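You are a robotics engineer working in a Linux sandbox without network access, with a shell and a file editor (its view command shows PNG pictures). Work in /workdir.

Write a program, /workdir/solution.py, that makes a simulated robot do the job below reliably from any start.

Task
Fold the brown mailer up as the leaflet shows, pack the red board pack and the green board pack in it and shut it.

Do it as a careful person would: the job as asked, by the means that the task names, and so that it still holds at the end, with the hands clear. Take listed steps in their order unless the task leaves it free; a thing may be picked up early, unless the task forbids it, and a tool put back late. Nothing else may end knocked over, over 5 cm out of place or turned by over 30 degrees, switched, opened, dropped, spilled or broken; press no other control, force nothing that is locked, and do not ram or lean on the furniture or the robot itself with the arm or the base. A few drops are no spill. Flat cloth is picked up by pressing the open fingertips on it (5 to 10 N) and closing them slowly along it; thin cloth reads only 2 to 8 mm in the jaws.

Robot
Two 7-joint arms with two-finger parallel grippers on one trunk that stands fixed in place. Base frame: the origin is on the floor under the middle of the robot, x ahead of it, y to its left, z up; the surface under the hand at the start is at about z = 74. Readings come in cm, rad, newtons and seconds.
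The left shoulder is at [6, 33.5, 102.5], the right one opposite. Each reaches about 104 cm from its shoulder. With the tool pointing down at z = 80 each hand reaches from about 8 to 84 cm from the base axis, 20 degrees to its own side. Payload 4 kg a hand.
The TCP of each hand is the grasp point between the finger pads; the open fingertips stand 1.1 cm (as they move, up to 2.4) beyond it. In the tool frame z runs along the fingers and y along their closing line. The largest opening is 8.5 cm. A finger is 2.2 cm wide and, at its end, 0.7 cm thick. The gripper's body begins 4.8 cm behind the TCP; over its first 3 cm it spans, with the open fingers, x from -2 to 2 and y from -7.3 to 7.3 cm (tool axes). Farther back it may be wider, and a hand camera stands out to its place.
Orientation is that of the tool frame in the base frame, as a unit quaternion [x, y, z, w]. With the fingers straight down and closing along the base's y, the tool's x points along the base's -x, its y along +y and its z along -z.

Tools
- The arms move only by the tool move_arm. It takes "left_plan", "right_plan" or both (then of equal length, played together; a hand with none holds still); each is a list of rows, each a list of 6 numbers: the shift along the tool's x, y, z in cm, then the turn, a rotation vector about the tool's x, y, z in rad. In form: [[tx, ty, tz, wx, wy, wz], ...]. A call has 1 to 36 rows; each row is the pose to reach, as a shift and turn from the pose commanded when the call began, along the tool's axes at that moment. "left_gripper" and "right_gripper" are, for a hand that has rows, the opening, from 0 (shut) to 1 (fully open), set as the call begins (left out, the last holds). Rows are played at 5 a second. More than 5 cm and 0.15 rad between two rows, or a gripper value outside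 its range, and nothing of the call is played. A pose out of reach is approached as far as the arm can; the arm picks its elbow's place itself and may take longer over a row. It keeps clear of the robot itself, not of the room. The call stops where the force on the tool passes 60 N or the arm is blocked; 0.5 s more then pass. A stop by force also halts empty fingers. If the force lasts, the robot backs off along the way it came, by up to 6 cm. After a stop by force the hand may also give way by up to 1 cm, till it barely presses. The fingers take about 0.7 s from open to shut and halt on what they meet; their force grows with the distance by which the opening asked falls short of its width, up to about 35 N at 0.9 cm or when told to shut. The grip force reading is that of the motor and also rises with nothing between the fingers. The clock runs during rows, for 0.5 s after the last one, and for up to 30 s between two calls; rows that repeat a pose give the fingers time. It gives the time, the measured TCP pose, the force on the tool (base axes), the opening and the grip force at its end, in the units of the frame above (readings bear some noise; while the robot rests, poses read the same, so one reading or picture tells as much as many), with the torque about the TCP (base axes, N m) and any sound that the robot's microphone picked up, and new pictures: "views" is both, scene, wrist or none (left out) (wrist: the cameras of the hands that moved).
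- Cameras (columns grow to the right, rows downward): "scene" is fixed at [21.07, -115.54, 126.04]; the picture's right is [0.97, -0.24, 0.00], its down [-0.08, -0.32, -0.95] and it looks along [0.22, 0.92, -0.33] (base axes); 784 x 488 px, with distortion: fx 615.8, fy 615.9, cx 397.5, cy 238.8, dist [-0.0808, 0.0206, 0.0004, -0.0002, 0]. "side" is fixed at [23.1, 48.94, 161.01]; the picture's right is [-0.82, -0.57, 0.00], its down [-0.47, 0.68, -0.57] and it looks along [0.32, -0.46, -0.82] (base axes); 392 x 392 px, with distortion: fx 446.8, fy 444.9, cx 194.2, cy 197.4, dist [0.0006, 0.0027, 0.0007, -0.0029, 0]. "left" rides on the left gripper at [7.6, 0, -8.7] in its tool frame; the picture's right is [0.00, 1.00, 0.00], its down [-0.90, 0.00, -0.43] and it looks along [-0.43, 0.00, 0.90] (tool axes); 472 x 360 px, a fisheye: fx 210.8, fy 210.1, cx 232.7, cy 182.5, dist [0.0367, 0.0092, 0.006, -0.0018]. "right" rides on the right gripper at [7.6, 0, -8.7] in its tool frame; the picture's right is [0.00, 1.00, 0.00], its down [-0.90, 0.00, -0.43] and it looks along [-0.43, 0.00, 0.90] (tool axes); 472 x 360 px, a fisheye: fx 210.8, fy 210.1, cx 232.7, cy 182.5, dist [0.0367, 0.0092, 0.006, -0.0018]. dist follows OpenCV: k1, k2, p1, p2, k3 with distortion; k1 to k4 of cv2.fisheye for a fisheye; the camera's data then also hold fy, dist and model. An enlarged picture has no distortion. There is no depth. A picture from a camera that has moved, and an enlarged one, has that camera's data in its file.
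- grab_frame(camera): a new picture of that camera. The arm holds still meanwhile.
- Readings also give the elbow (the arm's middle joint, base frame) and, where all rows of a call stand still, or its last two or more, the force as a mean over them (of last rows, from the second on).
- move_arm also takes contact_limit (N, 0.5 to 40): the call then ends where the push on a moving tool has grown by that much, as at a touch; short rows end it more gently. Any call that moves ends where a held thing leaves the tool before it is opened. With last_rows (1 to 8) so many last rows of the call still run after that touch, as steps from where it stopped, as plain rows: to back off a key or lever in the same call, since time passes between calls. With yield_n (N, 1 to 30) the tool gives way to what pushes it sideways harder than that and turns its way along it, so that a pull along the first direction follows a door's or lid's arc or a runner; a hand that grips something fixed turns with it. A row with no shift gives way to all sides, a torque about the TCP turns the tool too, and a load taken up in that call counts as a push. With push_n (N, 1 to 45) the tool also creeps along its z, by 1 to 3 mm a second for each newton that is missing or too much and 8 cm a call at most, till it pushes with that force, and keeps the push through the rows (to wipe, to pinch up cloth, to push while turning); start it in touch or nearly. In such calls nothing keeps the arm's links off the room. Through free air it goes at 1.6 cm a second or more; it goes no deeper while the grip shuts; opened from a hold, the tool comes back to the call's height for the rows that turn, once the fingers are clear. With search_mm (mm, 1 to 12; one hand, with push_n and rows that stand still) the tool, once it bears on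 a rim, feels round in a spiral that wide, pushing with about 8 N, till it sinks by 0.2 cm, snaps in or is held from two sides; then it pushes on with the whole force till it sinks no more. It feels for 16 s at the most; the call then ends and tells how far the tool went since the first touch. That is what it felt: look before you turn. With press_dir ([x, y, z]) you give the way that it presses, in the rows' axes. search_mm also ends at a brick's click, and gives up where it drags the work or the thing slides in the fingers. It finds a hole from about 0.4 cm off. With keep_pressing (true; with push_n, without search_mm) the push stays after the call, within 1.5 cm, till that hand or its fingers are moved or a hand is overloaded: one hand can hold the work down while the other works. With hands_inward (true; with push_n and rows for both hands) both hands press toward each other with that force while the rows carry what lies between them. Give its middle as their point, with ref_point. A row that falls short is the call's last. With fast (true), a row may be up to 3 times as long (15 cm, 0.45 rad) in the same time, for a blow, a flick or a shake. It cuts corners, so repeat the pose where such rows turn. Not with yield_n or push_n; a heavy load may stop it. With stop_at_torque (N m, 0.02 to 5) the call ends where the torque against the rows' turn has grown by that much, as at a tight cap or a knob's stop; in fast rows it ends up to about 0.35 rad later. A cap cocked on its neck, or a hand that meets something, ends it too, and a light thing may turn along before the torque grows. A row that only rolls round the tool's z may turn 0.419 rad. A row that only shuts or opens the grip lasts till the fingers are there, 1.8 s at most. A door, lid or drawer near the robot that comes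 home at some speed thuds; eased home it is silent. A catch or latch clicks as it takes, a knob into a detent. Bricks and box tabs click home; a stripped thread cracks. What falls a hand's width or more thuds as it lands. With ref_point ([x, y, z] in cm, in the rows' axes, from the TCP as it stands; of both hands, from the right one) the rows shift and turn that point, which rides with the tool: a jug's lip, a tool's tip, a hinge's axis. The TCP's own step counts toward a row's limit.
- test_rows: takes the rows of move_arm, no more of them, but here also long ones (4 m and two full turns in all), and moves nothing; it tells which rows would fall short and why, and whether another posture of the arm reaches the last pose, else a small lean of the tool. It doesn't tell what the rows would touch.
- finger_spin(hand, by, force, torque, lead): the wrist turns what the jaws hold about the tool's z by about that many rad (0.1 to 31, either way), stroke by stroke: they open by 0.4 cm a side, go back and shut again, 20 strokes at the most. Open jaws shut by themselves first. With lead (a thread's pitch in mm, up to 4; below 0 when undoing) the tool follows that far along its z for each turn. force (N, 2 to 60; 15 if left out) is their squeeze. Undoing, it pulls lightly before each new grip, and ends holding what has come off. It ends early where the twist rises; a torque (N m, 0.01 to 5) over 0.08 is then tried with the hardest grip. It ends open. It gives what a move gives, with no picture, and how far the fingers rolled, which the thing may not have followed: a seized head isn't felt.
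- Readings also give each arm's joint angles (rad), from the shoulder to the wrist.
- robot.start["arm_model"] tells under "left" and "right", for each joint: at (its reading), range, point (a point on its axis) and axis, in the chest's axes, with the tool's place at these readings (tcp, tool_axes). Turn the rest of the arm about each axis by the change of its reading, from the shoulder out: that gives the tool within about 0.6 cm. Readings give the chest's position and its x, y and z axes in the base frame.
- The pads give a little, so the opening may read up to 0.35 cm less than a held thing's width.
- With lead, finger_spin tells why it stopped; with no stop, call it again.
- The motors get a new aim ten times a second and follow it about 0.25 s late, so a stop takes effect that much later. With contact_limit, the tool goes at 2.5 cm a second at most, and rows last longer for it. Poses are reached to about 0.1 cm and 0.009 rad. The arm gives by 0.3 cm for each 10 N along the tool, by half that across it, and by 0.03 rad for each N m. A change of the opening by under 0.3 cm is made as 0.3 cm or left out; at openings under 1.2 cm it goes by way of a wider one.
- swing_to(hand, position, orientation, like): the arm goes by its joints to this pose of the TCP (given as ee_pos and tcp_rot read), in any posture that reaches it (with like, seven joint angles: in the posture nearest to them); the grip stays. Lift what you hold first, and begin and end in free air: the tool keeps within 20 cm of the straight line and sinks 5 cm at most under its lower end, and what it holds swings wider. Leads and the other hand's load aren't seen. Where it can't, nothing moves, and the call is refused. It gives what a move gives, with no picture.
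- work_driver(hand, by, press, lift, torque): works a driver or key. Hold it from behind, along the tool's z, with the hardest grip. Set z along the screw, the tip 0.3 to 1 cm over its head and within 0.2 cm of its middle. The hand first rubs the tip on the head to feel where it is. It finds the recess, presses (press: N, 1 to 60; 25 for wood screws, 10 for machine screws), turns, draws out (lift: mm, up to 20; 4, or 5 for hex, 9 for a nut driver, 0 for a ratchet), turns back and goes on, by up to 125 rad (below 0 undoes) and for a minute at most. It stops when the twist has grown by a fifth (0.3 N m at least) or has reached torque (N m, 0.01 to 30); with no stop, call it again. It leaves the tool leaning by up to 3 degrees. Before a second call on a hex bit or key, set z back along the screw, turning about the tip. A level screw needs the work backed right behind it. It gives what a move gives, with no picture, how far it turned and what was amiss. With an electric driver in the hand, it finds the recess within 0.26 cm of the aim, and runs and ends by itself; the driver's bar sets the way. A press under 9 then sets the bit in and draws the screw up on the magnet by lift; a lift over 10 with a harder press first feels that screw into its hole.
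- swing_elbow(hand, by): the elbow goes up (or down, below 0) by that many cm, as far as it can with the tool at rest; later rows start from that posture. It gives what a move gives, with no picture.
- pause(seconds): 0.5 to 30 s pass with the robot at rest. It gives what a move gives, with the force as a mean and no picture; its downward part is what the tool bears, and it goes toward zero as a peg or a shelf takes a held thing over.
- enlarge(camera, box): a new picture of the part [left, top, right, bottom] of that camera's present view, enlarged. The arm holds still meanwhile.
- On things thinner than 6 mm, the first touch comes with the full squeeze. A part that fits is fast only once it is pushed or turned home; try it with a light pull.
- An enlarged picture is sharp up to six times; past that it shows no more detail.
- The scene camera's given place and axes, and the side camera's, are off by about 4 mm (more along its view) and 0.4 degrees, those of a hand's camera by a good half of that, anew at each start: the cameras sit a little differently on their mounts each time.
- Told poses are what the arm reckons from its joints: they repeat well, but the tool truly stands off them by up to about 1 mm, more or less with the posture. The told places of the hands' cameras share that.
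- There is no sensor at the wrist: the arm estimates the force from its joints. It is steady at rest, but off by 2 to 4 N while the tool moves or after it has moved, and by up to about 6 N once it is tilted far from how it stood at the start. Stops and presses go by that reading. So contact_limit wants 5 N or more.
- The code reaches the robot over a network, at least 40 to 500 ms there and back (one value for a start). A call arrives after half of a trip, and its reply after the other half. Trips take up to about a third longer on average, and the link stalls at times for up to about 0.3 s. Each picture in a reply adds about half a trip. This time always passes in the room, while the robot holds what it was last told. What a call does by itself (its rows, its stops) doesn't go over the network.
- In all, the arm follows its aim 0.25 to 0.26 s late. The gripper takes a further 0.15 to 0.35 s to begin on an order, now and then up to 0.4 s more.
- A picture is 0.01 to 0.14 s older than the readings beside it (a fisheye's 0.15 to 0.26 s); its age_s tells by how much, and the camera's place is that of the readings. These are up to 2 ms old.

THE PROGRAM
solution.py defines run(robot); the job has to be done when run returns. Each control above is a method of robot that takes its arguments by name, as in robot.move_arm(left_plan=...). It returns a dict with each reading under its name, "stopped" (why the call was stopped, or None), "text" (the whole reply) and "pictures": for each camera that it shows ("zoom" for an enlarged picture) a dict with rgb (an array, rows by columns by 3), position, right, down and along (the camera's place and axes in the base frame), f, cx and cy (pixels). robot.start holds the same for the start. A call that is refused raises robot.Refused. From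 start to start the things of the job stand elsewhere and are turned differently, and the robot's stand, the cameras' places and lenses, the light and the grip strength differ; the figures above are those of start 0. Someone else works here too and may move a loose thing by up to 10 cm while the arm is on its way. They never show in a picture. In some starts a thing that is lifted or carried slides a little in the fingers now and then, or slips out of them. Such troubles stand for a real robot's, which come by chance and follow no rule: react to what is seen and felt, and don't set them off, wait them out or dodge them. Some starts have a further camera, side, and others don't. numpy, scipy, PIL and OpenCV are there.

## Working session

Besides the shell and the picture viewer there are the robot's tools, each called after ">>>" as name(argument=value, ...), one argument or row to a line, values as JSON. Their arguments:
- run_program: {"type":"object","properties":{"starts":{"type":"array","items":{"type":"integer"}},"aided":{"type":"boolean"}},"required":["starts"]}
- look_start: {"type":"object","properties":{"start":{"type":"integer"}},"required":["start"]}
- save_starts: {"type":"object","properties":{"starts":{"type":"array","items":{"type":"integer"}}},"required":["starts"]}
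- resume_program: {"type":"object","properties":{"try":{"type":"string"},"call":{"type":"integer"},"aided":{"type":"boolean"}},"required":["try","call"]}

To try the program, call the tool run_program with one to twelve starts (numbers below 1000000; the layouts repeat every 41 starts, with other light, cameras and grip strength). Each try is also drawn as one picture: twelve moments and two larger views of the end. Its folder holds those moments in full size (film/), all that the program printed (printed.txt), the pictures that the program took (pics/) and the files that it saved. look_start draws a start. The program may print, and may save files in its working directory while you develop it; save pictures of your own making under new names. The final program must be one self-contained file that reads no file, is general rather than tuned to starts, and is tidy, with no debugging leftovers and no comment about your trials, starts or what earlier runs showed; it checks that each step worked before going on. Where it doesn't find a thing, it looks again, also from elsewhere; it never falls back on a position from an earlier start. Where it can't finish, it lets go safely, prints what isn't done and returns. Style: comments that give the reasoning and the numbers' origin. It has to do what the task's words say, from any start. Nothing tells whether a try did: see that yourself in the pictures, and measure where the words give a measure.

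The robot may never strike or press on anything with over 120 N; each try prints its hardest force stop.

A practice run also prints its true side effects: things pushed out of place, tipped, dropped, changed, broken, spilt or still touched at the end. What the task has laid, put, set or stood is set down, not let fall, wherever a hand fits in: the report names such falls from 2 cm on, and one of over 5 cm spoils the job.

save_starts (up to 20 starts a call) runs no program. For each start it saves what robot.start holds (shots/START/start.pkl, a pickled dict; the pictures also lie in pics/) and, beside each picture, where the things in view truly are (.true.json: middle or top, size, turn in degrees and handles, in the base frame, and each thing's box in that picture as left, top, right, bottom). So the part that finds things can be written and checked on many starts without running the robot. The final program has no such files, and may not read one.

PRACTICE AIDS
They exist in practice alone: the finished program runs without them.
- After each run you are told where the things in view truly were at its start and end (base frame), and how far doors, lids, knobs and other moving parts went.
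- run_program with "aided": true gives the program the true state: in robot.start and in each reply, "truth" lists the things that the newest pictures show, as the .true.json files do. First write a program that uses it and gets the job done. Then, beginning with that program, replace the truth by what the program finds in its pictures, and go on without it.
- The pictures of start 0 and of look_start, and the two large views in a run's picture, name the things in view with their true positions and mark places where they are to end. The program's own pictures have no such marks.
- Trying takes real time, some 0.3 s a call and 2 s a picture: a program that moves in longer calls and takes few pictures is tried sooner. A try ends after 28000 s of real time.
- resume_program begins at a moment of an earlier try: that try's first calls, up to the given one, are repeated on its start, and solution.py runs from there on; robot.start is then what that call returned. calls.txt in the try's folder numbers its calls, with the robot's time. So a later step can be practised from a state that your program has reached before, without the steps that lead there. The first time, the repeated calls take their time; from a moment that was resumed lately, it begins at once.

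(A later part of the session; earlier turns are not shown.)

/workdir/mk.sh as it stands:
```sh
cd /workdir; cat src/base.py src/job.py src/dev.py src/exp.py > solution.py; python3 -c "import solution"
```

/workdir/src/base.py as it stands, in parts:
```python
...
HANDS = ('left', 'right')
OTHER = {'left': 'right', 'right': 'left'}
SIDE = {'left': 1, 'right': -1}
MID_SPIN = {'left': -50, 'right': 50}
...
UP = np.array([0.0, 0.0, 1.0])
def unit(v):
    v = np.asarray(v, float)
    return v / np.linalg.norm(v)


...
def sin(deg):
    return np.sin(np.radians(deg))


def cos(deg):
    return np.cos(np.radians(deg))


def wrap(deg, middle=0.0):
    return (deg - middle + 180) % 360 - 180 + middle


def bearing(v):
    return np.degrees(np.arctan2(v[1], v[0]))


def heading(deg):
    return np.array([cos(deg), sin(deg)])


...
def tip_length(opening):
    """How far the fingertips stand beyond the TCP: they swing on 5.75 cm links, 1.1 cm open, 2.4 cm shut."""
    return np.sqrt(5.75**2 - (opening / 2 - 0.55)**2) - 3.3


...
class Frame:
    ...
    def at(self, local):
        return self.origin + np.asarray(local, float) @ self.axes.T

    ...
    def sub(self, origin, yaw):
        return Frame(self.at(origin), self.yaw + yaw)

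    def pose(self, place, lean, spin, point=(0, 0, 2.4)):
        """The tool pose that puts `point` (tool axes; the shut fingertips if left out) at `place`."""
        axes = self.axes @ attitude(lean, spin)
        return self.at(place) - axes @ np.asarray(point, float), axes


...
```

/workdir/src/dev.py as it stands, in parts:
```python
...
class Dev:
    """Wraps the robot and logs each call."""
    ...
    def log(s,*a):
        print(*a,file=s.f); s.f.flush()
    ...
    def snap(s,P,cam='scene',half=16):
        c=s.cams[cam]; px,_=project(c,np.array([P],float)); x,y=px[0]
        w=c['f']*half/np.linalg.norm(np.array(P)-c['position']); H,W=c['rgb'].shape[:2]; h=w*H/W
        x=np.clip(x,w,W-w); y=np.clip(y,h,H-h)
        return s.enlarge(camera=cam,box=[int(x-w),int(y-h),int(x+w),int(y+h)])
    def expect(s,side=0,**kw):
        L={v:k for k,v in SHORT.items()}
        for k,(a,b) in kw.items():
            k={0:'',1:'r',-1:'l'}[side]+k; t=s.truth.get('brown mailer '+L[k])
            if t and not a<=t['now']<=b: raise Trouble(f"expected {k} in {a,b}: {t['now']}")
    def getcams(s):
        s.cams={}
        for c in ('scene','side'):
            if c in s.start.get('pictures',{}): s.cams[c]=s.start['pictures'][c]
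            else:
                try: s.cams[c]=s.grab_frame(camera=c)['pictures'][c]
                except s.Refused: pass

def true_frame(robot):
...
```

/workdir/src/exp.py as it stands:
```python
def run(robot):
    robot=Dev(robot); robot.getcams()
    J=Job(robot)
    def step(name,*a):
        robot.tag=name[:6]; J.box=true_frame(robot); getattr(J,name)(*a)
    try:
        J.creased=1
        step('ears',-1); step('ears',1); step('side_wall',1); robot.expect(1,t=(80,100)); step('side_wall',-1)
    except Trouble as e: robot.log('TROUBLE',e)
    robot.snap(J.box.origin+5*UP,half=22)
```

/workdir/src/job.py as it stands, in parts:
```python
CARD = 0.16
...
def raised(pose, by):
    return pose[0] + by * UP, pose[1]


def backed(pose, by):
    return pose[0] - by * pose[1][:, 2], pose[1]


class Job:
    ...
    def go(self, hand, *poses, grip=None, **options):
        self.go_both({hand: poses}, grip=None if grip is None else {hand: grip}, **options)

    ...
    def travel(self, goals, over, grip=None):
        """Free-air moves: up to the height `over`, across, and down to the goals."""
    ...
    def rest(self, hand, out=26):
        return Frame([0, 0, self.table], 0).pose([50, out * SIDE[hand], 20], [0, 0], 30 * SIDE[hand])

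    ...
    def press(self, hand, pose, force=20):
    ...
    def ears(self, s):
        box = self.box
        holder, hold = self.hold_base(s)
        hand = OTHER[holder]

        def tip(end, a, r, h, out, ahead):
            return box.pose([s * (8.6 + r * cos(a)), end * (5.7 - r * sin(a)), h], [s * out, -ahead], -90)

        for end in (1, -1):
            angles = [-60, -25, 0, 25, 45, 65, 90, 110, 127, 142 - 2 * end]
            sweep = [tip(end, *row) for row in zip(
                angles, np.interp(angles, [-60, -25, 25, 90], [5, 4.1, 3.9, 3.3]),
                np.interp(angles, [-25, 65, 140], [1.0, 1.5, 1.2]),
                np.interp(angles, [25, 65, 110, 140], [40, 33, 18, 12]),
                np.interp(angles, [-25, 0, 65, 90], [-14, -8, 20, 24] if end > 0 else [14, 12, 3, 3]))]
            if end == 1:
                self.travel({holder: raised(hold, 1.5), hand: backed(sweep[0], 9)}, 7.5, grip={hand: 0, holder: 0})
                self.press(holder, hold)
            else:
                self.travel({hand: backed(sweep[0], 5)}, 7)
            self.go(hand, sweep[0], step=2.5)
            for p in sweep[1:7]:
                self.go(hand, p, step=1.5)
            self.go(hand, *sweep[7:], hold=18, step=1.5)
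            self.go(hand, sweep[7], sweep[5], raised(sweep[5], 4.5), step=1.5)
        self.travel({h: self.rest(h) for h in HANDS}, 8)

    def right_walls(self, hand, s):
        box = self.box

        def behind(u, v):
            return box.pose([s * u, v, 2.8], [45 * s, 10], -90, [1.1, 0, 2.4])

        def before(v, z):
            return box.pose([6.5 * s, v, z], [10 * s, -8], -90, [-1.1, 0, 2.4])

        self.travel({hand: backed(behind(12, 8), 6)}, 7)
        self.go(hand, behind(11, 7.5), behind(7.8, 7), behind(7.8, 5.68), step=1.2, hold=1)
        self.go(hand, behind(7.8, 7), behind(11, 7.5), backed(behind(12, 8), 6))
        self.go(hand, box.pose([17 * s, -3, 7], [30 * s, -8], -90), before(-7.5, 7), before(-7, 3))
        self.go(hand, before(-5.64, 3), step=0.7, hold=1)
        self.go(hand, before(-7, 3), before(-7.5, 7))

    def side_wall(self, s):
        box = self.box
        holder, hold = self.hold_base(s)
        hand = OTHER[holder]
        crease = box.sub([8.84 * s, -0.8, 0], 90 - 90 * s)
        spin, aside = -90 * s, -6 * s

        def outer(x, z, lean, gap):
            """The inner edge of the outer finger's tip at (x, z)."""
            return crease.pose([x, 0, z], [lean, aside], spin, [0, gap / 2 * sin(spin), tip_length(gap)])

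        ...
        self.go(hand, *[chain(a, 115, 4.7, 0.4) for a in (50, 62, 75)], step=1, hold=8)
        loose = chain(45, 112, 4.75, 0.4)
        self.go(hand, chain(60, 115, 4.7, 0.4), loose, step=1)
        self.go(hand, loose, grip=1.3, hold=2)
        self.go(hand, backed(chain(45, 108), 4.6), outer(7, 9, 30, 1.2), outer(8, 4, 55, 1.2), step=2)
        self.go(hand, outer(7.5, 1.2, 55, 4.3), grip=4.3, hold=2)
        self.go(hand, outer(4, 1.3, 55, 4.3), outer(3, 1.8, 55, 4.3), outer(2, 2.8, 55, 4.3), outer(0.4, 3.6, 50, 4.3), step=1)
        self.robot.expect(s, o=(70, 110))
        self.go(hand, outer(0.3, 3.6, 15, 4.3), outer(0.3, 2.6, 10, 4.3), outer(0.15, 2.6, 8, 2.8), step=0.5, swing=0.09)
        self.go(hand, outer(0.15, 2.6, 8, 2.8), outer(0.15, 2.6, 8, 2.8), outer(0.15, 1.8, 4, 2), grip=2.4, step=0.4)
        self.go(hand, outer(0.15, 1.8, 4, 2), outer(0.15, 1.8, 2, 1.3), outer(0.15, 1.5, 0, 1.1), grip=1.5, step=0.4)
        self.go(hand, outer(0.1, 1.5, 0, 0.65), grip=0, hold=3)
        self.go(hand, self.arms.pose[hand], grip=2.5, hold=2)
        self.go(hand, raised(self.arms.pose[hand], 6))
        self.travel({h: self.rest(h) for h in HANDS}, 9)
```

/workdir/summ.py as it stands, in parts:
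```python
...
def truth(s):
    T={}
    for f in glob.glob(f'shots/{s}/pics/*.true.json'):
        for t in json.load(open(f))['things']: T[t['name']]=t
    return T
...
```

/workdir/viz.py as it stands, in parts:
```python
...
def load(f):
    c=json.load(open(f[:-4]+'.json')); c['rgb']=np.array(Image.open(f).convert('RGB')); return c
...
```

>>> resume_program(
  try="025_start0",
  call=53,
  aided=true,
)

```text
start 0: the program ran to its end; ended at 292 s after 76 calls; force stops 0; side effects: none; picture: runs/033_start0/film.png
truly, at the start (base frame, cm): brown mailer middle [47.8, -4.2, 74.1], turned -96.0 degrees; red board pack middle [43.7, 27.6, 75.0], turned 54.0 degrees; brown mailer inside top [48.2, -4.2, 74.2], turned -96.0 degrees; green board pack middle [41.0, -28.1, 75.0], turned -8.0 degrees; brown mailer right inner wall middle [46.0, -20.4, 74.1], turned to 0.0 degrees (shut 90.0, open 0.0); brown mailer right wall top middle [46.3, -17.9, 74.1], turned to 0.0 degrees (shut 90.0, open 0.0); brown mailer right outer wall middle [46.6, -15.3, 74.1], turned to -0.0 degrees (shut 90.0, open 0.0); brown mailer right back ear middle [54.4, -16.0, 74.1], turned to 0.0 degrees (shut 90.0, open 0.0); brown mailer right front ear middle [38.9, -14.3, 74.1], turned to -0.0 degrees (shut 90.0, open 0.0); brown mailer right lid wing middle [62.7, -15.6, 74.1], turned to 0.0 degrees (shut 90.0, open 0.0); brown mailer back wall middle [55.7, -5.0, 74.1], turned to -0.0 degrees (shut 90.0, open 0.0); brown mailer left inner wall middle [49.6, 12.0, 74.1], turned to 0.0 degrees (shut 90.0, open 0.0); brown mailer left front ear middle [41.3, 7.6, 74.1], turned to -0.0 degrees (shut 90.0, open 0.0); brown mailer left wall top middle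 [49.3, 9.5, 74.1], turned to 0.0 degrees (shut 90.0, open 0.0); brown mailer left outer wall middle [49.0, 7.0, 74.1], turned to -0.0 degrees (shut 90.0, open 0.0); brown mailer front wall middle [40.0, -3.3, 74.1], turned to 0.0 degrees (shut 90.0, open 0.0)
truly, at the end (base frame, cm): brown mailer middle [50.7, -1.0, 74.1], turned 86.0 degrees; red board pack middle [43.7, 27.6, 75.0], turned 54.0 degrees; brown mailer inside top [50.3, -1.0, 74.2], turned 86.0 degrees; green board pack middle [41.0, -28.1, 75.0], turned -8.0 degrees; brown mailer left lid wing middle [43.2, -10.2, 84.5], turned to 0.2 degrees (shut 90.0, open 0.0); brown mailer right lid wing middle [44.4, 9.2, 84.5], turned to 0.1 degrees (shut 90.0, open 0.0); brown mailer left inner wall middle [49.7, -17.3, 74.2], turned to 0.0 degrees (shut 90.0, open 0.0); brown mailer right wall top middle [51.4, 10.8, 78.0], turned to 39.0 degrees (shut 90.0, open 0.0); brown mailer right inner wall middle [51.3, 8.7, 79.3], turned to 63.8 degrees (shut 90.0, open 0.0); brown mailer left wall top middle [49.8, -14.7, 74.1], turned to 1.0 degrees (shut 90.0, open 0.0); brown mailer left front ear middle [53.6, -9.6, 76.6], turned to 94.0 degrees (shut 90.0, open 0.0); brown mailer left back ear middle [46.7, -9.3, 76.6], turned to 90.8 degrees (shut 90.0, open 0.0); brown mailer left outer wall middle [50.0, -12.2, 74.1], turned to 0.0 degrees (shut 90.0, open 0.0); brown mailer right outer wall middle [51.4, 9.3, 75.9], turned to 51.2 degrees (shut 90.0, open 0.0); brown mailer tuck flap middle [43.0, -0.5, 91.7], turned to 0.8 degrees (shut 90.0, open 0.0); brown mailer right back ear middle [47.8, 7.9, 76.6], turned to 87.7 degrees (shut 90.0, open 0.0)
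truly, parts that move: brown mailer right inner wall turns from 90 (shut) to 0 (open) degrees: 0 at the start, -21.2 to 115.1 on the way, 63.8 at the end; brown mailer right wall top turns from 90 (shut) to 0 (open) degrees: 0 at the start, 0 to 128.8 on the way, 39 at the end; brown mailer right outer wall turns from 90 (shut) to 0 (open) degrees: -0 at the start, -0 to 94.6 on the way, 51.2 at the end; brown mailer right back ear turns from 90 (shut) to 0 (open) degrees: 0 at the start, -8.4 to 171.1 on the way, 87.7 at the end; brown mailer right front ear turns from 90 (shut) to 0 (open) degrees: -0 at the start, -12 to 150.3 on the way, 85.9 at the end; brown mailer right lid wing turns from 90 (shut) to 0 (open) degrees: 0 at the start, 0 to 0.1 on the way, 0.1 at the end; brown mailer back wall turns from 90 (shut) to 0 (open) degrees: -0 at the start, -0 to 87.8 on the way, 83 at the end; brown mailer left inner wall turns from 90 (shut) to 0 (open) degrees: 0 at the start, 0 to 0 on the way, 0 at the end
```

```bash
cd /workdir; ./lg -
```

```text
0 star  L:o0.0 R:o0.0 [49.9,-1.0] y89 lbe-8 lfe-12 rbe-8 rfe-12 rt7 ri32 
3 EARS R:f[-3,0,-1] F88 B88 
4 L:f[-1,1,5] 
5 L:f[-4,4,18] 
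6 
7 
8 lbe16 
9 R:f[-3,1,2] lbe41 
10 lbe60 
11 lbe79 
12 [50.0,-1.0] y89 B86 lbe104 
13 R:f[0,0,2] B81 lbe159 
14 lbe91 
15 R:f[-3,1,0] 
16 
17 lfe-7 
18 lfe17 
19 lfe42 
20 F86 lfe60 
21 [50.0,-1.1] y89 lfe78 
22 F84 lfe107 
23 F82 lfe164 
24 lfe94 
25 L:f[1,0,0] 
26 
27 R:f[-3,-1,6] 
28 R:f[-7,-4,20] 
29 
30 
31 rbe16 
32 R:f[-3,-4,19] [50.5,-1.1] y86 B85 rbe30 rt5 
33 rbe53 
34 B87 rbe77 
35 rbe114 
36 B76 rbe171 
37 rbe99 
38 
39 
40 rfe10 
41 rfe31 
42 rfe50 ri29 
43 rfe63 
44 rfe79 
45 rfe100 
46 F80 rfe150 
47 rfe86 
48 R:f[-1,-1,1] 
49 SIDE_W 
50 R:f[-4,-2,5] 
51 R:f[-10,-6,28] 
52 [50.5,-1.0] y86 
53 L:o4.02 
54 
55 
56 L:o1.21 ro2 rt10 ri43 
57 ro8 rt17 ri62 
58 L:o0.2 [50.6,-1.0] y86 ri69 
59 L:f[-5,12,17] F84 rfe101 rt120 ri-12 
60 paus rt129 ri-21 
61 L:f[3,1,0] F86 rfe86 ro31 rt82 ri3 
62 L:f[1,1,3] ro71 rt63 ri-19 
63 L:f[4,0,1] ro42 rt80 ri-10 
64 L:f[0,-2,0]o1.29 ro36 rt74 ri-4 
65 
66 L:f[0,1,0]o4.29 
67 rfe89 ro84 ri5 
68 L:f[-3,-3,13]o4.41 R:f[-7,-4,26] [50.7,-1.0] y86 F80 B79 rbe113 rfe116 ro95 rt34 ri69 
69 L:f[-7,-4,27]o3.24 rbe102 rfe103 ro93 rt2 ri111 
70 L:f[1,0,-1]o1.52 R:f[-3,-1,2] F82 B82 rbe89 rfe89 ro89 rt61 ri104 stopped in row 3 (left hand): the held thing left the tool
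71 R:f[-8,-5,29] 
72 L:f[-2,0,3]o0.62 rt65 ri115 
73 L:f[0,-2,0]o2.54 ri99 
74 rfe86 ro51 rt39 ri64 
75 R:f[0,-2,0] 
TROUBLE expected rt in (80, 100): 39.0
```

```bash
cd /workdir; python3 - <<'E'
s=open('src/job.py').read()
s=s.replace("angles = [-60, -25, 0, 25, 45, 65, 90, 110, 127, 142 - 2 * end]","angles = [-60, -25, 0, 25, 45, 65, 90, 110, 124, 135]")
s=s.replace("np.interp(angles, [-25, 65, 140], [1.0, 1.5, 1.2])","np.interp(angles, [-25, 45, 140], [1.4, 1.85, 1.2])")
s=s.replace("[40, 33, 18, 12]","[37, 31, 18, 12]")
s=s.replace('''            for p in sweep[1:7]:
                self.go(hand, p, step=1.5)
            self.go(hand, *sweep[7:], hold=18, step=1.5)
            self.go(hand, sweep[7], sweep[5], raised(sweep[5], 4.5), step=1.5)
''','''            self.go(hand, *sweep[1:], hold=16, step=1.5)
            seat = box.pose([8.6 * s, 3.4 * end, 4.2], [4 * s, -26 if end > 0 else 3], -90, [1.1 * end, 0, 2.4])
            self.go(hand, sweep[7], sweep[5], raised(sweep[5], 4.5), raised(seat, 2), step=1.5)
            self.go(hand, seat, step=0.5, hold=2)
            self.go(hand, raised(seat, 2))
''')
s+='''
    def pack(self, hand, place, yaw, s):
        box = self.box
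        spin = min((yaw + 90, yaw - 90), key=lambda a: abs(wrap(a - MID_SPIN[hand] / 2)))
        pick = Frame([*place[:2], self.table], spin).pose([0.6, 0, 0.75], [0, 0], 0, [0, 0, tip_length(5)])
        put = box.pose([3.15 * s, -0.9, 0.75 + CARD], [0, 0], -90, [0, 0, tip_length(5)])
        self.travel({hand: raised(pick, 3)}, 8, grip={hand: 7.5})
        self.go(hand, pick, step=1.5)
        self.go(hand, pick, grip=4.3, hold=3)
        self.travel({hand: raised(put, 5.5)}, 7)
        self.go(hand, raised(put, 0.6), step=1.2)
        self.go(hand, put, step=0.3)
        self.go(hand, put, grip=5.5, hold=3)
        self.go(hand, raised(put, 2), raised(put, 7), step=1.5)
        self.travel({hand: self.rest(hand)}, 9)

    def hold_wall(self, s):
        """The hand of the other side grips the finished wall there."""
        holder = 'right' if s > 0 else 'left'
        hold = self.box.pose([-8.6 * s, -2.6, 2], [0, -15], -90)
        self.travel({holder: raised(hold, 4.5)}, 8, grip={holder: 2.4})
        self.go(holder, hold, step=1.5)
        self.go(holder, hold, grip=0, hold=3)
        return holder, hold

    def let_wall_go(self, holder, hold):
        self.go(holder, hold, grip=2.2, hold=2)
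        self.go(holder, raised(hold, 5), step=1.5)

    def wing(self, s):
        box = self.box
        hand = 'left' if s > 0 else 'right'

        def fork(w, z=12.2):
            radial = np.array([s * cos(w), -sin(w)])
            return box.pose([*([8 * s, 5.8] + 2.5 * radial), z], 12 * radial, bearing(radial) + 180)

        def slot(u, gap, z=12.7):
            return box.pose([u * s, 6.2, z], [0, 0], 90 + 90 * s, [0, gap / 2 * s, tip_length(gap)])

        def fork(w, z=12.2):
            radial = np.array([s * cos(w), -sin(w)])
            return box.pose([*([8 * s, 5.8] + 2.5 * radial), z], 12 * radial, bearing(radial))

        def slot(u, gap, z=12.7):
            return box.pose([u * s, 6.2, z], [0, 0], 90 - 90 * s, [0, -gap / 2 * s, tip_length(gap)])

        first = fork(0)
        outside = first[0] + 5 * s * box.axes[:, 0], first[1]
        self.travel({hand: outside}, 12, grip={hand: 4.5})
        self.go(hand, first, step=1.5)
        self.go(hand, first, grip=0.6, hold=2)
        for w in (40, 80, 120):
            self.go(hand, fork(w - 20), fork(w))
        self.go(hand, fork(120), hold=6)
        self.go(hand, fork(100), fork(80), fork(62))
        self.go(hand, fork(62), grip=2.6, hold=1)
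        self.go(hand, fork(62, 16), step=2)
        self.go(hand, slot(12.5, 2.6, 16), slot(12.5, 2.6), step=2)
        for u in (10, 8.5, 7, 6):
            self.go(hand, slot(u, 2.6), step=0.8)
        self.go(hand, slot(6, 2.6), slot(6, 1.9), grip=1.3, hold=14)
        self.robot.snap(box.origin + 10 * UP, half=22)
        self.go(hand, slot(6, 2.6), grip=2.6, hold=2)
        self.go(hand, slot(12, 2.6), step=1.5)

    def tuck_flap(self, s):
        box = self.box
        hand = 'left' if s > 0 else 'right'

        def pinch(lid, bend, d=1.9):
            flap = np.array([0, -sin(lid + bend), cos(lid + bend)])
            out = np.array([s, 0, 0])
            z, x = -unit(flap + out), unit(flap - out)
            axes = box.axes @ np.column_stack([x, np.cross(z, x), z])
            return box.at([0, 5.8 - 11.02 * sin(lid), 4.73 + 11.02 * cos(lid)] + d * flap) - 2.4 * axes[:, 2], axes

        self.travel({hand: pinch(-2, 0, 6.5)}, 22, grip={hand: 7})
        self.go(hand, pinch(-2, 0), step=1.5)
        self.go(hand, pinch(-2, 0), grip=0.6, hold=3)
        for lid, bend in ((-12, 30), (-22, 65), (-25, 100)):
            self.go(hand, pinch(lid, bend), step=1)
        self.go(hand, pinch(-25, 100), hold=8)
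        self.robot.snap(box.origin + 10 * UP, half=22)
        self.go(hand, pinch(-10, 75), pinch(8, 52), step=1)
        self.go(hand, pinch(8, 52), grip=3.5, hold=2)
        self.go(hand, pinch(8, 52, 7), step=1.5)

    def close(self, s):
        box = self.box
        hand = 'left' if s > 0 else 'right'
        holder = OTHER[hand]
        gap = 5.0

        def cradle(lid, bend, d=2.6):
            b = -d * cos(bend) + np.sqrt(gap**2 - (d * sin(bend))**2)
            corner = np.array([5.8, 4.73]) + 11.02 * heading(90 + lid)
            front = corner + d * heading(90 + lid + bend) + 0.08 * heading(lid + bend)
            back = corner - b * heading(90 + lid) + 0.08 * heading(lid)
            lean = min(-bearing(back - front), 40)
            return box.pose([2.8 * s, *front], [0, lean], 90 - 90 * s, [0, gap / 2 * s, tip_length(gap)])

        hold = box.pose([-8.92 * s, -2.5, 4.85], [-28 * s, 0], 90 + 90 * s, [-0.5, 0, 2.4])
        self.travel({holder: raised(hold, 1.5)}, 8, grip={holder: 0})
        self.press(holder, hold, 14)
        self.travel({hand: backed(cradle(-12, 52), 2)}, 22, grip={hand: gap})
        self.go(hand, cradle(-12, 52))
        for lid, bend in ((0, 54), (12, 60), (24, 68), (36, 80), (46, 94), (55, 106), (62, 107), (69, 106), (74, 105)):
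            self.go(hand, cradle(lid, bend), step=0.8)
        self.robot.snap(box.origin + 5 * UP, half=18)
        last = box.pose([2.8 * s, -1.8, 4.5], [0, 3], 90 - 90 * s, [0, -gap / 2 * s, tip_length(gap)])
        self.go(hand, raised(last, 1.5), step=0.5)
        self.go(hand, last, step=0.4, hold=8)
        self.go(hand, raised(last, 5), step=1.5)
        self.go(holder, backed(hold, 5), step=1.5)
        self.travel({h: self.rest(h) for h in HANDS}, 9)
'''
open('src/job.py','w').write(s)
e=open('src/exp.py').read().replace("step('side_wall',-1)","""step('side_wall',-1); robot.expect(-1,t=(80,100))
        for hand,name in (('left','red'),('right','green')):
            t=robot.truth[name+' board pack']; step('pack',hand,t['centre'],t['yaw'],SIDE[hand])""")
open('src/exp.py','w').write(e)
E
sh mk.sh; python3 -c "
import pickle; s=pickle.load(open('shots/0/start.pkl','rb')); m=s['arm_model']['left']
print(m if not isinstance(m,dict) else {k:(v if k!='joints' else [(j['range'],j['point']) for j in v]) for k,v in m.items()})"
```

```text
{'at': [0.05184, 0.38223, -0.64106, 1.48109, 0.23021, 1.3542, 2.43351], 'range': [[-3.05433, 3.05433], [-2.19911, 2.19911], [-3.05433, 3.05433], [0.03491, 2.53073], [-3.05433, 3.05433], [-2.04204, 2.04204], [-3.05433, 3.05433]], 'point': [[6.0, 33.0, -12.84], [6.03, 33.54, 0.0], [13.9, 33.77, 19.52], [21.36, 32.87, 39.18], [36.45, 19.14, 34.85], [44.3, 12.4, 32.58], [44.29, 12.38, 15.83]], 'axis': [[0.0, 0.0, -1.0], [0.0519, 0.9987, 0.0], [0.3725, -0.0194, 0.9278], [0.5956, 0.7717, -0.2231], [0.7422, -0.6349, -0.2146], [0.65, 0.7599, -0.0001], [0.0001, -0.0003, -1.0]], 'slides': [False, False, False, False, False, False, False], 'tcp': [44.29, 12.38, 1.63], 'tool_axes': [[-1.0, -0.0005, -0.0001], [-0.0005, 1.0, -0.0003], [0.0001, -0.0003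, -1.0]]}
```

>>> resume_program(
  try="025_start0",
  call=53,
  aided=true,
)

```text
start 0: the program ran to its end; ended at 282 s after 59 calls; force stops 0; side effects: none; picture: runs/034_start0/film.png
truly, at the start (base frame, cm): brown mailer middle [47.8, -4.2, 74.1], turned -96.0 degrees; red board pack middle [43.7, 27.6, 75.0], turned 54.0 degrees; brown mailer inside top [48.2, -4.2, 74.2], turned -96.0 degrees; green board pack middle [41.0, -28.1, 75.0], turned -8.0 degrees; brown mailer right inner wall middle [46.0, -20.4, 74.1], turned to 0.0 degrees (shut 90.0, open 0.0); brown mailer right wall top middle [46.3, -17.9, 74.1], turned to 0.0 degrees (shut 90.0, open 0.0); brown mailer right outer wall middle [46.6, -15.3, 74.1], turned to -0.0 degrees (shut 90.0, open 0.0); brown mailer right back ear middle [54.4, -16.0, 74.1], turned to 0.0 degrees (shut 90.0, open 0.0); brown mailer right front ear middle [38.9, -14.3, 74.1], turned to -0.0 degrees (shut 90.0, open 0.0); brown mailer right lid wing middle [62.7, -15.6, 74.1], turned to 0.0 degrees (shut 90.0, open 0.0); brown mailer back wall middle [55.7, -5.0, 74.1], turned to -0.0 degrees (shut 90.0, open 0.0); brown mailer left inner wall middle [49.6, 12.0, 74.1], turned to 0.0 degrees (shut 90.0, open 0.0); brown mailer left front ear middle [41.3, 7.6, 74.1], turned to -0.0 degrees (shut 90.0, open 0.0); brown mailer left wall top middle [49.3, 9.5, 74.1], turned to 0.0 degrees (shut 90.0, open 0.0); brown mailer left outer wall middle [49.0, 7.0, 74.1], turned to -0.0 degrees (shut 90.0, open 0.0); brown mailer front wall middle [40.0, -3.3, 74.1], turned to 0.0 degrees (shut 90.0, open 0.0)
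truly, at the end (base frame, cm): brown mailer middle [50.3, -1.0, 74.1], turned 89.0 degrees; red board pack middle [43.7, 27.6, 75.0], turned 54.0 degrees; brown mailer inside top [49.9, -1.0, 74.2], turned 89.0 degrees; green board pack middle [41.0, -28.1, 75.0], turned -8.0 degrees; brown mailer left lid wing middle [43.9, -10.6, 84.5], turned to 0.2 degrees (shut 90.0, open 0.0); brown mailer right lid wing middle [44.2, 8.8, 84.5], turned to 0.1 degrees (shut 90.0, open 0.0); brown mailer left inner wall middle [50.0, -17.3, 74.2], turned to 0.0 degrees (shut 90.0, open 0.0); brown mailer right wall top middle [50.4, 10.7, 77.9], turned to 75.8 degrees (shut 90.0, open 0.0); brown mailer right inner wall middle [50.4, 8.3, 78.9], turned to 33.6 degrees (shut 90.0, open 0.0); brown mailer left wall top middle [50.1, -14.8, 74.1], turned to 1.2 degrees (shut 90.0, open 0.0); brown mailer left back ear middle [46.8, -9.7, 76.4], turned to 87.1 degrees (shut 90.0, open 0.0); brown mailer left front ear middle [53.4, -9.7, 76.4], turned to 88.9 degrees (shut 90.0, open 0.0); brown mailer left outer wall middle [50.1, -12.2, 74.1], turned to 0.0 degrees (shut 90.0, open 0.0); brown mailer tuck flap middle [43.6, -0.9, 91.8], turned to 0.8 degrees (shut 90.0, open 0.0); brown mailer right outer wall middle [50.4, 9.3, 75.9], turned to 50.8 degrees (shut 90.0, open 0.0); brown mailer right back ear middle [47.1, 7.7, 76.4], turned to 87.6 degrees (shut 90.0, open 0.0)
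truly, parts that move: brown mailer right inner wall turns from 90 (shut) to 0 (open) degrees: 0 at the start, -22.9 to 69.8 on the way, 33.6 at the end; brown mailer right wall top turns from 90 (shut) to 0 (open) degrees: 0 at the start, 0 to 130 on the way, 75.8 at the end; brown mailer right outer wall turns from 90 (shut) to 0 (open) degrees: -0 at the start, -0 to 90.5 on the way, 50.8 at the end; brown mailer right back ear turns from 90 (shut) to 0 (open) degrees: 0 at the start, -8.4 to 154.1 on the way, 87.6 at the end; brown mailer right front ear turns from 90 (shut) to 0 (open) degrees: -0 at the start, -12 to 156.9 on the way, 89.1 at the end; brown mailer right lid wing turns from 90 (shut) to 0 (open) degrees: 0 at the start, 0 to 0.1 on the way, 0.1 at the end; brown mailer back wall turns from 90 (shut) to 0 (open) degrees: -0 at the start, -0 to 87.8 on the way, 86.3 at the end; brown mailer left inner wall turns from 90 (shut) to 0 (open) degrees: 0 at the start, 0 to 0 on the way, 0 at the end
```

```bash
cd /workdir; ./lg - | grep -v '^[0-9]* $'
```

```text
0 star  L:o0.0 R:o0.0 [49.9,-1.0] y89 lbe-8 lfe-12 rbe-8 rfe-12 rt7 ri32 
3 EARS R:f[-4,0,-1] F88 B88 
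4 L:f[-1,1,6] 
5 L:f[-5,4,21] 
7 R:f[0,0,2] [50.0,-1.0] y89 B81 lbe154 
8 lbe88 
9 R:f[1,-1,8] B85 
10 R:f[-1,0,0] B81 
13 [50.0,-1.1] y89 F83 lfe157 
14 lfe90 
15 R:f[-5,-1,9] lfe92 
16 R:f[-1,-2,0] lfe89 
17 L:f[1,-1,0] R:f[-2,1,-1] 
19 R:f[-3,0,5] 
20 R:f[-8,-2,20] 
22 [50.0,-1.0] y89 rbe154 
23 rbe88 
24 L:f[3,-2,6] B84 
25 L:f[0,0,-1] B80 
26 [50.1,-1.0] y89 
28 rfe157 
29 rfe89 
30 L:f[-4,-1,8] F85 rfe91 
31 L:f[1,0,-1] rfe89 
32 R:f[-3,-2,0] 
33 SIDE_W R:f[-1,1,0] 
34 R:f[-2,0,6] 
35 R:f[-8,-4,28] 
37 L:o4.02 
40 L:o1.21 ro3 rt10 ri40 
41 ro8 rt17 ri63 
42 L:f[1,3,0]o0.2 ri70 
43 L:f[-8,14,20] [50.2,-1.0] y89 F87 rfe98 rt123 ri-16 
44 paus L:f[-5,13,18] R:f[-5,-3,27] rt130 ri-23 
45 L:f[0,2,0] rfe89 ro31 rt88 ri-3 
46 ro72 rt63 ri-20 
47 L:f[3,2,2] ro42 rt84 ri-14 
48 L:f[1,-1,0]o1.29 ro37 rt75 ri-4 
50 L:f[0,3,0]o4.29 
51 ro84 ri4 
52 L:f[1,-2,0] B83 ro86 rt77 ri44 
53 L:o2.46 B86 rbe91 ro90 rt103 ri46 
54 L:f[-2,-4,6]o1.68 ri56 
55 L:o1.52 [50.3,-1.0] y89 rbe89 rt99 ri64 
56 L:f[0,1,-1]o2.5 rt94 ri70 
57 ro51 rt76 ri34 
58 R:f[0,0,-1] 
TROUBLE expected rt in (80, 100): 75.8
```

```bash
cd /workdir; python3 - <<'E'
s=open('src/job.py').read()
old=s[s.index("            seat = box.pose([8.6 * s, 3.4 * end"):s.index("        self.travel({h: self.rest(h) for h in HANDS}, 8)\n\n    def right_walls")]
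new='''            seat = [box.pose([8.6 * s, v * end, z], [4 * s, -26 if end > 0 else 3], -90, [1.1 * end, 0, 2.4])
                    for v, z in ((4.3, 6.2), (4.2, 4.55), (3.0, 4.3), (3.0, 6.2))]
            self.go(hand, sweep[7], sweep[5], raised(sweep[5], 4.5), seat[0], step=1.5)
            self.go(hand, *seat[1:3], step=0.45, hold=2)
            self.go(hand, seat[3])
'''
s=s.replace(old,new)
old=s[s.index("    def right_walls"):s.index("    def side_wall")]
s=s.replace(old,'')
old=s[s.index("        self.go(hand, outer(0.3, 3.6, 15, 4.3), outer(0.3, 2.6, 10, 4.3)"):s.index("        self.go(hand, self.arms.pose[hand], grip=2.5, hold=2)")]
new='''        self.go(hand, outer(0.3, 3.6, 15, 4.3), outer(0.25, 2.6, 8, 4.3), step=0.5, swing=0.09)
        for gap, z in ((3.5, 2.0), (2.7, 0.35), (2.0, 0.35), (1.3, 0.45)):
            self.go(hand, outer(0.15, z, gap, gap), grip=gap, step=0.5, hold=1)
        self.go(hand, outer(0.1, 0.45, 0, 0.65), outer(0.1, 0.45, 0, 0.65), outer(0.1, 0.75, 0, 0.65), grip=0, hold=3)
'''
s=s.replace(old,new)
open('src/job.py','w').write(s)
E
sh mk.sh
```

```text
(no output)
```

>>> resume_program(
  try="025_start0",
  call=53,
  aided=true,
)

```text
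start 0: the program ran to its end; ended at 410 s after 114 calls; force stops 0; side effects: none; picture: runs/035_start0/film.png
truly, at the start (base frame, cm): brown mailer middle [47.8, -4.2, 74.1], turned -96.0 degrees; red board pack middle [43.7, 27.6, 75.0], turned 54.0 degrees; brown mailer inside top [48.2, -4.2, 74.2], turned -96.0 degrees; green board pack middle [41.0, -28.1, 75.0], turned -8.0 degrees; brown mailer right inner wall middle [46.0, -20.4, 74.1], turned to 0.0 degrees (shut 90.0, open 0.0); brown mailer right wall top middle [46.3, -17.9, 74.1], turned to 0.0 degrees (shut 90.0, open 0.0); brown mailer right outer wall middle [46.6, -15.3, 74.1], turned to -0.0 degrees (shut 90.0, open 0.0); brown mailer right back ear middle [54.4, -16.0, 74.1], turned to 0.0 degrees (shut 90.0, open 0.0); brown mailer right front ear middle [38.9, -14.3, 74.1], turned to -0.0 degrees (shut 90.0, open 0.0); brown mailer right lid wing middle [62.7, -15.6, 74.1], turned to 0.0 degrees (shut 90.0, open 0.0); brown mailer back wall middle [55.7, -5.0, 74.1], turned to -0.0 degrees (shut 90.0, open 0.0); brown mailer left inner wall middle [49.6, 12.0, 74.1], turned to 0.0 degrees (shut 90.0, open 0.0); brown mailer left front ear middle [41.3, 7.6, 74.1], turned to -0.0 degrees (shut 90.0, open 0.0); brown mailer left wall top middle [49.3, 9.5, 74.1], turned to 0.0 degrees (shut 90.0, open 0.0); brown mailer left outer wall middle [49.0, 7.0, 74.1], turned to -0.0 degrees (shut 90.0, open 0.0); brown mailer front wall middle [40.0, -3.3, 74.1], turned to 0.0 degrees (shut 90.0, open 0.0)
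truly, at the end (base frame, cm): brown mailer middle [55.8, 10.0, 74.1], turned 108.0 degrees; red board pack middle [44.1, 27.5, 75.0], turned 55.0 degrees; brown mailer inside top [55.4, 9.9, 74.2], turned 108.0 degrees; green board pack middle [51.0, -5.1, 75.0], turned -87.0 degrees; brown mailer right lid wing middle [47.7, 17.6, 84.6], turned to -1.3 degrees (shut 90.0, open 0.0); brown mailer tuck flap middle [51.0, 8.5, 91.8], turned to 0.8 degrees (shut 90.0, open 0.0); brown mailer right wall top middle [53.2, 18.2, 78.8], turned to 95.7 degrees (shut 90.0, open 0.0); brown mailer lid middle [50.7, 8.4, 84.3], turned to 1.5 degrees (shut 90.0, open 0.0); brown mailer right outer wall middle [53.1, 18.5, 76.5], turned to 89.5 degrees (shut 90.0, open 0.0); brown mailer right inner wall middle [53.3, 18.0, 76.4], turned to 84.7 degrees (shut 90.0, open 0.0); brown mailer right back ear middle [50.2, 17.3, 76.3], turned to 89.5 degrees (shut 90.0, open 0.0); brown mailer right front ear middle [56.2, 19.2, 76.3], turned to 89.5 degrees (shut 90.0, open 0.0); brown mailer back wall middle [50.5, 8.3, 76.5], turned to 90.5 degrees (shut 90.0, open 0.0); brown mailer front wall middle [61.1, 11.7, 76.4], turned to 90.6 degrees (shut 90.0, open 0.0); brown mailer left lid wing middle [53.7, -0.8, 84.5], turned to 1.5 degrees (shut 90.0, open 0.0); brown mailer left wall top middle [58.4, 1.8, 78.8], turned to 89.2 degrees (shut 90.0, open 0.0)
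truly, parts that move: brown mailer right inner wall turns from 90 (shut) to 0 (open) degrees: 0 at the start, -19.1 to 105.1 on the way, 84.7 at the end; brown mailer right wall top turns from 90 (shut) to 0 (open) degrees: 0 at the start, 0 to 129.1 on the way, 95.7 at the end; brown mailer right outer wall turns from 90 (shut) to 0 (open) degrees: -0 at the start, -0 to 89.7 on the way, 89.5 at the end; brown mailer right back ear turns from 90 (shut) to 0 (open) degrees: 0 at the start, -8.4 to 154.9 on the way, 89.5 at the end; brown mailer right front ear turns from 90 (shut) to 0 (open) degrees: -0 at the start, -12 to 155.9 on the way, 89.5 at the end; brown mailer right lid wing turns from 90 (shut) to 0 (open) degrees: 0 at the start, -1.3 to 0.1 on the way, -1.3 at the end; brown mailer back wall turns from 90 (shut) to 0 (open) degrees: -0 at the start, -0 to 91.8 on the way, 90.5 at the end; brown mailer left inner wall turns from 90 (shut) to 0 (open) degrees: 0 at the start, -19 to 104.9 on the way, 89.9 at the end
```

```bash
cd /workdir; ./lg - | grep -v '^[0-9]* $'
```

```text
0 star  L:o0.0 R:o0.0 [49.9,-1.0] y89 lbe-8 lfe-12 rbe-8 rfe-12 rt7 ri32 
3 EARS R:f[-3,-1,-1] F88 B88 
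4 L:f[0,1,5] 
5 L:f[-5,4,21] 
7 R:f[-1,1,2] B81 lbe154 
8 [50.0,-1.0] y89 lbe88 
9 R:f[-4,0,5] B92 
10 R:f[-1,0,1] B88 
13 [50.0,-1.1] y89 F83 lfe157 
14 lfe89 
15 R:f[2,1,5] F92 
16 R:f[-1,0,0] F88 
17 L:f[0,-1,-2] 
19 R:f[-3,0,5] 
20 R:f[-7,-3,19] 
22 B83 rbe155 
23 [50.0,-1.0] y89 B81 rbe88 
24 L:f[-2,0,5] [50.1,-1.0] y89 B92 
25 L:f[1,0,-1] B88 
28 F83 rfe156 
29 rfe89 
30 L:f[0,0,3] F91 
31 L:f[1,-1,-1] F88 
32 R:f[-1,1,1] 
33 SIDE_W 
34 R:f[0,0,6] 
35 R:f[-7,-5,29] 
37 L:o4.02 
38 L:f[0,2,1] 
40 L:o1.21 ro2 rt10 ri42 
41 ro7 rt17 ri64 
42 L:o0.2 [50.2,-1.0] y89 ri70 
43 L:f[-5,12,17] F90 rfe100 rt115 ri-5 
44 paus rfe102 rt129 ri-19 
45 L:f[2,1,-1] F88 rfe89 ro29 rt82 ri3 
46 ro71 rt63 ri-19 
47 ro40 rt78 ri-7 
48 L:f[1,-2,0]o1.29 ro36 rt74 ri-3 
50 L:f[0,2,0]o4.29 
51 ro83 ri5 
52 L:f[0,-1,0] R:f[-4,-4,28] ro86 rt92 ri26 
53 L:o3.51 [50.3,-1.0] y89 ro88 rt101 ri32 
54 L:o2.73 ri53 
55 L:o2.07 ri61 
56 L:o1.44 rt82 ri87 
57 L:f[2,-2,-7]o0.62 rbe90 ro90 rt75 ri105 
58 L:f[0,-1,0]o2.54 [50.3,-0.9] y89 rt89 ri90 heard: click, click
60 R:f[-1,0,0] 
61 L:o0.0 
62 L:f[0,1,4] 
63 L:f[-6,4,28] 
66 R:f[1,0,5] [50.3,-1.0] y89 
67 R:f[-1,-9,4] 
68 R:f[0,-10,0] lt10 li10 
69 R:f[-1,-8,8] [50.3,-0.9] y89 lt7 li46 
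70 R:f[-1,-1,0] [50.3,-1.0] y89 lt1 li20 
71 R:o4.02 
73 R:f[-4,-1,0] li24 
74 R:o1.25 [50.4,-1.0] y89 lo2 lt9 li41 
75 R:f[0,-3,1] lo9 lt14 li63 
76 R:o0.2 lt12 li75 
77 R:f[-4,-14,20] F90 lfe104 lo7 lt117 li-8 
78 paus [50.4,-0.9] y89 lt128 li-19 
79 R:f[2,-3,-2] lfe89 lo31 lt81 li3 
80 R:f[2,-3,3] [50.4,-1.0] y89 lo71 lt63 li-18 
81 lo41 lt79 li-8 
82 R:f[-2,-1,0]o1.29 lo36 lt74 li-4 
84 R:o4.29 
85 lo83 li5 
86 [50.5,-1.0] y89 lo87 lt92 li26 
87 L:f[-3,3,26] R:o3.51 lo89 lt100 li32 
88 R:o2.73 li52 
89 R:f[0,3,1]o2.07 li61 
90 R:o1.48 lt82 li88 
91 R:f[1,2,-5]o0.62 lbe90 lt75 li105 
92 R:f[0,1,0]o2.5 lt89 li90 heard: click, click
94 L:f[0,-1,0] 
95 PACK L:o7.53 
97 L:o4.99 
98 L:o4.33 stopped in row 4 (left hand): the held thing left the tool
99 [50.4,-2.9] y92 
100 [50.4,-2.5] y92 rt96 ri85 
102 L:o5.54 [50.5,-2.0] y93 
105 R:o7.53 
107 R:o4.99 
108 [55.5,9.9] y106 B90 L2 
109 [55.6,9.9] y107 lw2 
110 [55.7,10.0] y107 
111 R:o5.58 [55.8,10.0] y108 
113 R:f[1,-2,-2] 
```

```bash
cd /workdir; python3 - <<'E'
s=open('src/job.py').read()
s=s.replace("outer(0.1, 0.75, 0, 0.65), grip=0, hold=3)","outer(0.1, 0.7, 0, 0.65), grip=0, hold=2)\n        self.go(hand, outer(0.1, 0.3, 0, 0.65))")
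old=s[s.index("    def pack(self"):s.index("    def hold_wall")]
new='''    def pack(self, hand, place, yaw, s):
        box = self.box
        spin = min((yaw + 90, yaw - 90), key=lambda a: abs(wrap(a - MID_SPIN[hand] / 2)))

        def grasp(frame, z):
            return frame.pose([0.6, 0, 0.75 + z], [8, 0], 0, [0, 0, tip_length(5)])

        lying = Frame([*place[:2], self.table], spin)
        beside, inside = box.sub([14.5 * s, -1.5, 0], -90), box.sub([3.15 * s, -0.2, CARD], -90)
        self.travel({hand: grasp(lying, 3)}, 8, grip={hand: 7.5})
        self.go(hand, grasp(lying, 0), step=1.5)
        self.go(hand, grasp(lying, 0), grip=4, hold=3)
        self.go(hand, grasp(lying, 1.5), grasp(beside, 1.5), grasp(beside, 5.6), grasp(inside, 5.5), step=2.5, carrying=True)
        self.go(hand, grasp(inside, 0.6), grasp(inside, 0.25), grasp(inside, 0), step=1.3, carrying=True)
        self.go(hand, grasp(inside, 0), grip=5.5, hold=2)
        self.go(hand, grasp(inside, 2), grasp(inside, 7), step=1.5)
        self.travel({hand: self.rest(hand)}, 9)

'''
s=s.replace(old,new)
old=s[s.index("        def fork(w, z=12.2):"):s.index("        def fork(w, z=12.2):",s.index("        def fork(w, z=12.2):")+10)]
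s=s.replace(old,'')
open('src/job.py','w').write(s)
open('src/exp.py','w').write('''def run(robot):
    robot=Dev(robot); robot.getcams()
    J=Job(robot)
    def step(name,*a):
        robot.tag=name[:6]; J.box=true_frame(robot); return getattr(J,name)(*a)
    try:
        for hand,name in (('left','red'),('right','green')):
            for k in range(3):
                t=robot.truth[name+' board pack']
                try: step('pack',hand,t['centre'],t['yaw'],SIDE[hand]); break
                except Trouble as e: robot.log('pack',e); J.go(hand,raised(J.arms.pose[hand],8),grip=7)
        h=step('hold_wall',1); step('wing',1); J.let_wall_go(*h); J.travel({h: J.rest(h) for h in HANDS}, 9)
        robot.expect(1,w=(80,110))
        h=step('hold_wall',-1); step('wing',-1); step('tuck_flap',-1); J.let_wall_go(*h); J.travel({h: J.rest(h) for h in HANDS}, 9)
    except Trouble as e: robot.log('TROUBLE',e)
    robot.snap(J.box.origin+8*UP,half=22)
''')
E
sh mk.sh
```

```text
(no output)
```

>>> resume_program(
  try="035_start0",
  call=147,
  aided=true,
)

```text
start 0: the program ran to its end; ended at 542 s after 81 calls; force stops 0; side effects: none; picture: runs/036_start0/film.png
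truly, at the start (base frame, cm): brown mailer middle [47.8, -4.2, 74.1], turned -96.0 degrees; red board pack middle [43.7, 27.6, 75.0], turned 54.0 degrees; brown mailer inside top [48.2, -4.2, 74.2], turned -96.0 degrees; green board pack middle [41.0, -28.1, 75.0], turned -8.0 degrees; brown mailer right inner wall middle [46.0, -20.4, 74.1], turned to 0.0 degrees (shut 90.0, open 0.0); brown mailer right wall top middle [46.3, -17.9, 74.1], turned to 0.0 degrees (shut 90.0, open 0.0); brown mailer right outer wall middle [46.6, -15.3, 74.1], turned to -0.0 degrees (shut 90.0, open 0.0); brown mailer right back ear middle [54.4, -16.0, 74.1], turned to 0.0 degrees (shut 90.0, open 0.0); brown mailer right front ear middle [38.9, -14.3, 74.1], turned to -0.0 degrees (shut 90.0, open 0.0); brown mailer right lid wing middle [62.7, -15.6, 74.1], turned to 0.0 degrees (shut 90.0, open 0.0); brown mailer back wall middle [55.7, -5.0, 74.1], turned to -0.0 degrees (shut 90.0, open 0.0); brown mailer left inner wall middle [49.6, 12.0, 74.1], turned to 0.0 degrees (shut 90.0, open 0.0); brown mailer left front ear middle [41.3, 7.6, 74.1], turned to -0.0 degrees (shut 90.0, open 0.0); brown mailer left wall top middle [49.3, 9.5, 74.1], turned to 0.0 degrees (shut 90.0, open 0.0); brown mailer left outer wall middle [49.0, 7.0, 74.1], turned to -0.0 degrees (shut 90.0, open 0.0); brown mailer front wall middle [40.0, -3.3, 74.1], turned to 0.0 degrees (shut 90.0, open 0.0)
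truly, at the end (base frame, cm): brown mailer middle [50.4, -1.0, 74.1], turned 89.0 degrees; red board pack middle [50.6, 2.6, 75.2], turned 89.0 degrees; brown mailer inside top [50.0, -1.0, 74.2], turned 89.0 degrees; green board pack middle [50.5, -4.2, 75.2], turned -91.0 degrees; brown mailer left lid wing middle [46.4, -8.9, 84.5], turned to 92.0 degrees (shut 90.0, open 0.0); brown mailer right lid wing middle [46.8, 7.0, 84.5], turned to 93.1 degrees (shut 90.0, open 0.0); brown mailer left wall top middle [50.2, -9.7, 78.8], turned to 89.9 degrees (shut 90.0, open 0.0); brown mailer right wall top middle [50.6, 7.6, 78.8], turned to 90.5 degrees (shut 90.0, open 0.0); brown mailer left outer wall middle [50.2, -9.9, 76.5], turned to 89.4 degrees (shut 90.0, open 0.0); brown mailer tuck flap middle [46.6, -0.9, 91.0], turned to 51.0 degrees (shut 90.0, open 0.0); brown mailer left inner wall middle [50.2, -9.4, 76.5], turned to 90.0 degrees (shut 90.0, open 0.0); brown mailer left front ear middle [53.3, -9.7, 76.3], turned to 89.5 degrees (shut 90.0, open 0.0); brown mailer left back ear middle [47.0, -9.6, 76.3], turned to 89.5 degrees (shut 90.0, open 0.0); brown mailer right outer wall middle [50.6, 7.8, 76.5], turned to 89.5 degrees (shut 90.0, open 0.0); brown mailer right inner wall middle [50.6, 7.4, 76.5], turned to 90.1 degrees (shut 90.0, open 0.0); brown mailer right back ear middle [47.4, 7.6, 76.3], turned to 89.5 degrees (shut 90.0, open 0.0)
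truly, parts that move: brown mailer right inner wall turns from 90 (shut) to 0 (open) degrees: 0 at the start, -19.1 to 105.1 on the way, 90.1 at the end; brown mailer right wall top turns from 90 (shut) to 0 (open) degrees: 0 at the start, 0 to 129.1 on the way, 90.5 at the end; brown mailer right outer wall turns from 90 (shut) to 0 (open) degrees: -0 at the start, -0 to 89.7 on the way, 89.5 at the end; brown mailer right back ear turns from 90 (shut) to 0 (open) degrees: 0 at the start, -8.4 to 154.9 on the way, 89.5 at the end; brown mailer right front ear turns from 90 (shut) to 0 (open) degrees: -0 at the start, -12 to 155.9 on the way, 89.5 at the end; brown mailer right lid wing turns from 90 (shut) to 0 (open) degrees: 0 at the start, -1.3 to 160.6 on the way, 93.1 at the end; brown mailer back wall turns from 90 (shut) to 0 (open) degrees: -0 at the start, -0 to 91.8 on the way, 90.5 at the end; brown mailer left inner wall turns from 90 (shut) to 0 (open) degrees: 0 at the start, -19 to 104.9 on the way, 90 at the end
```

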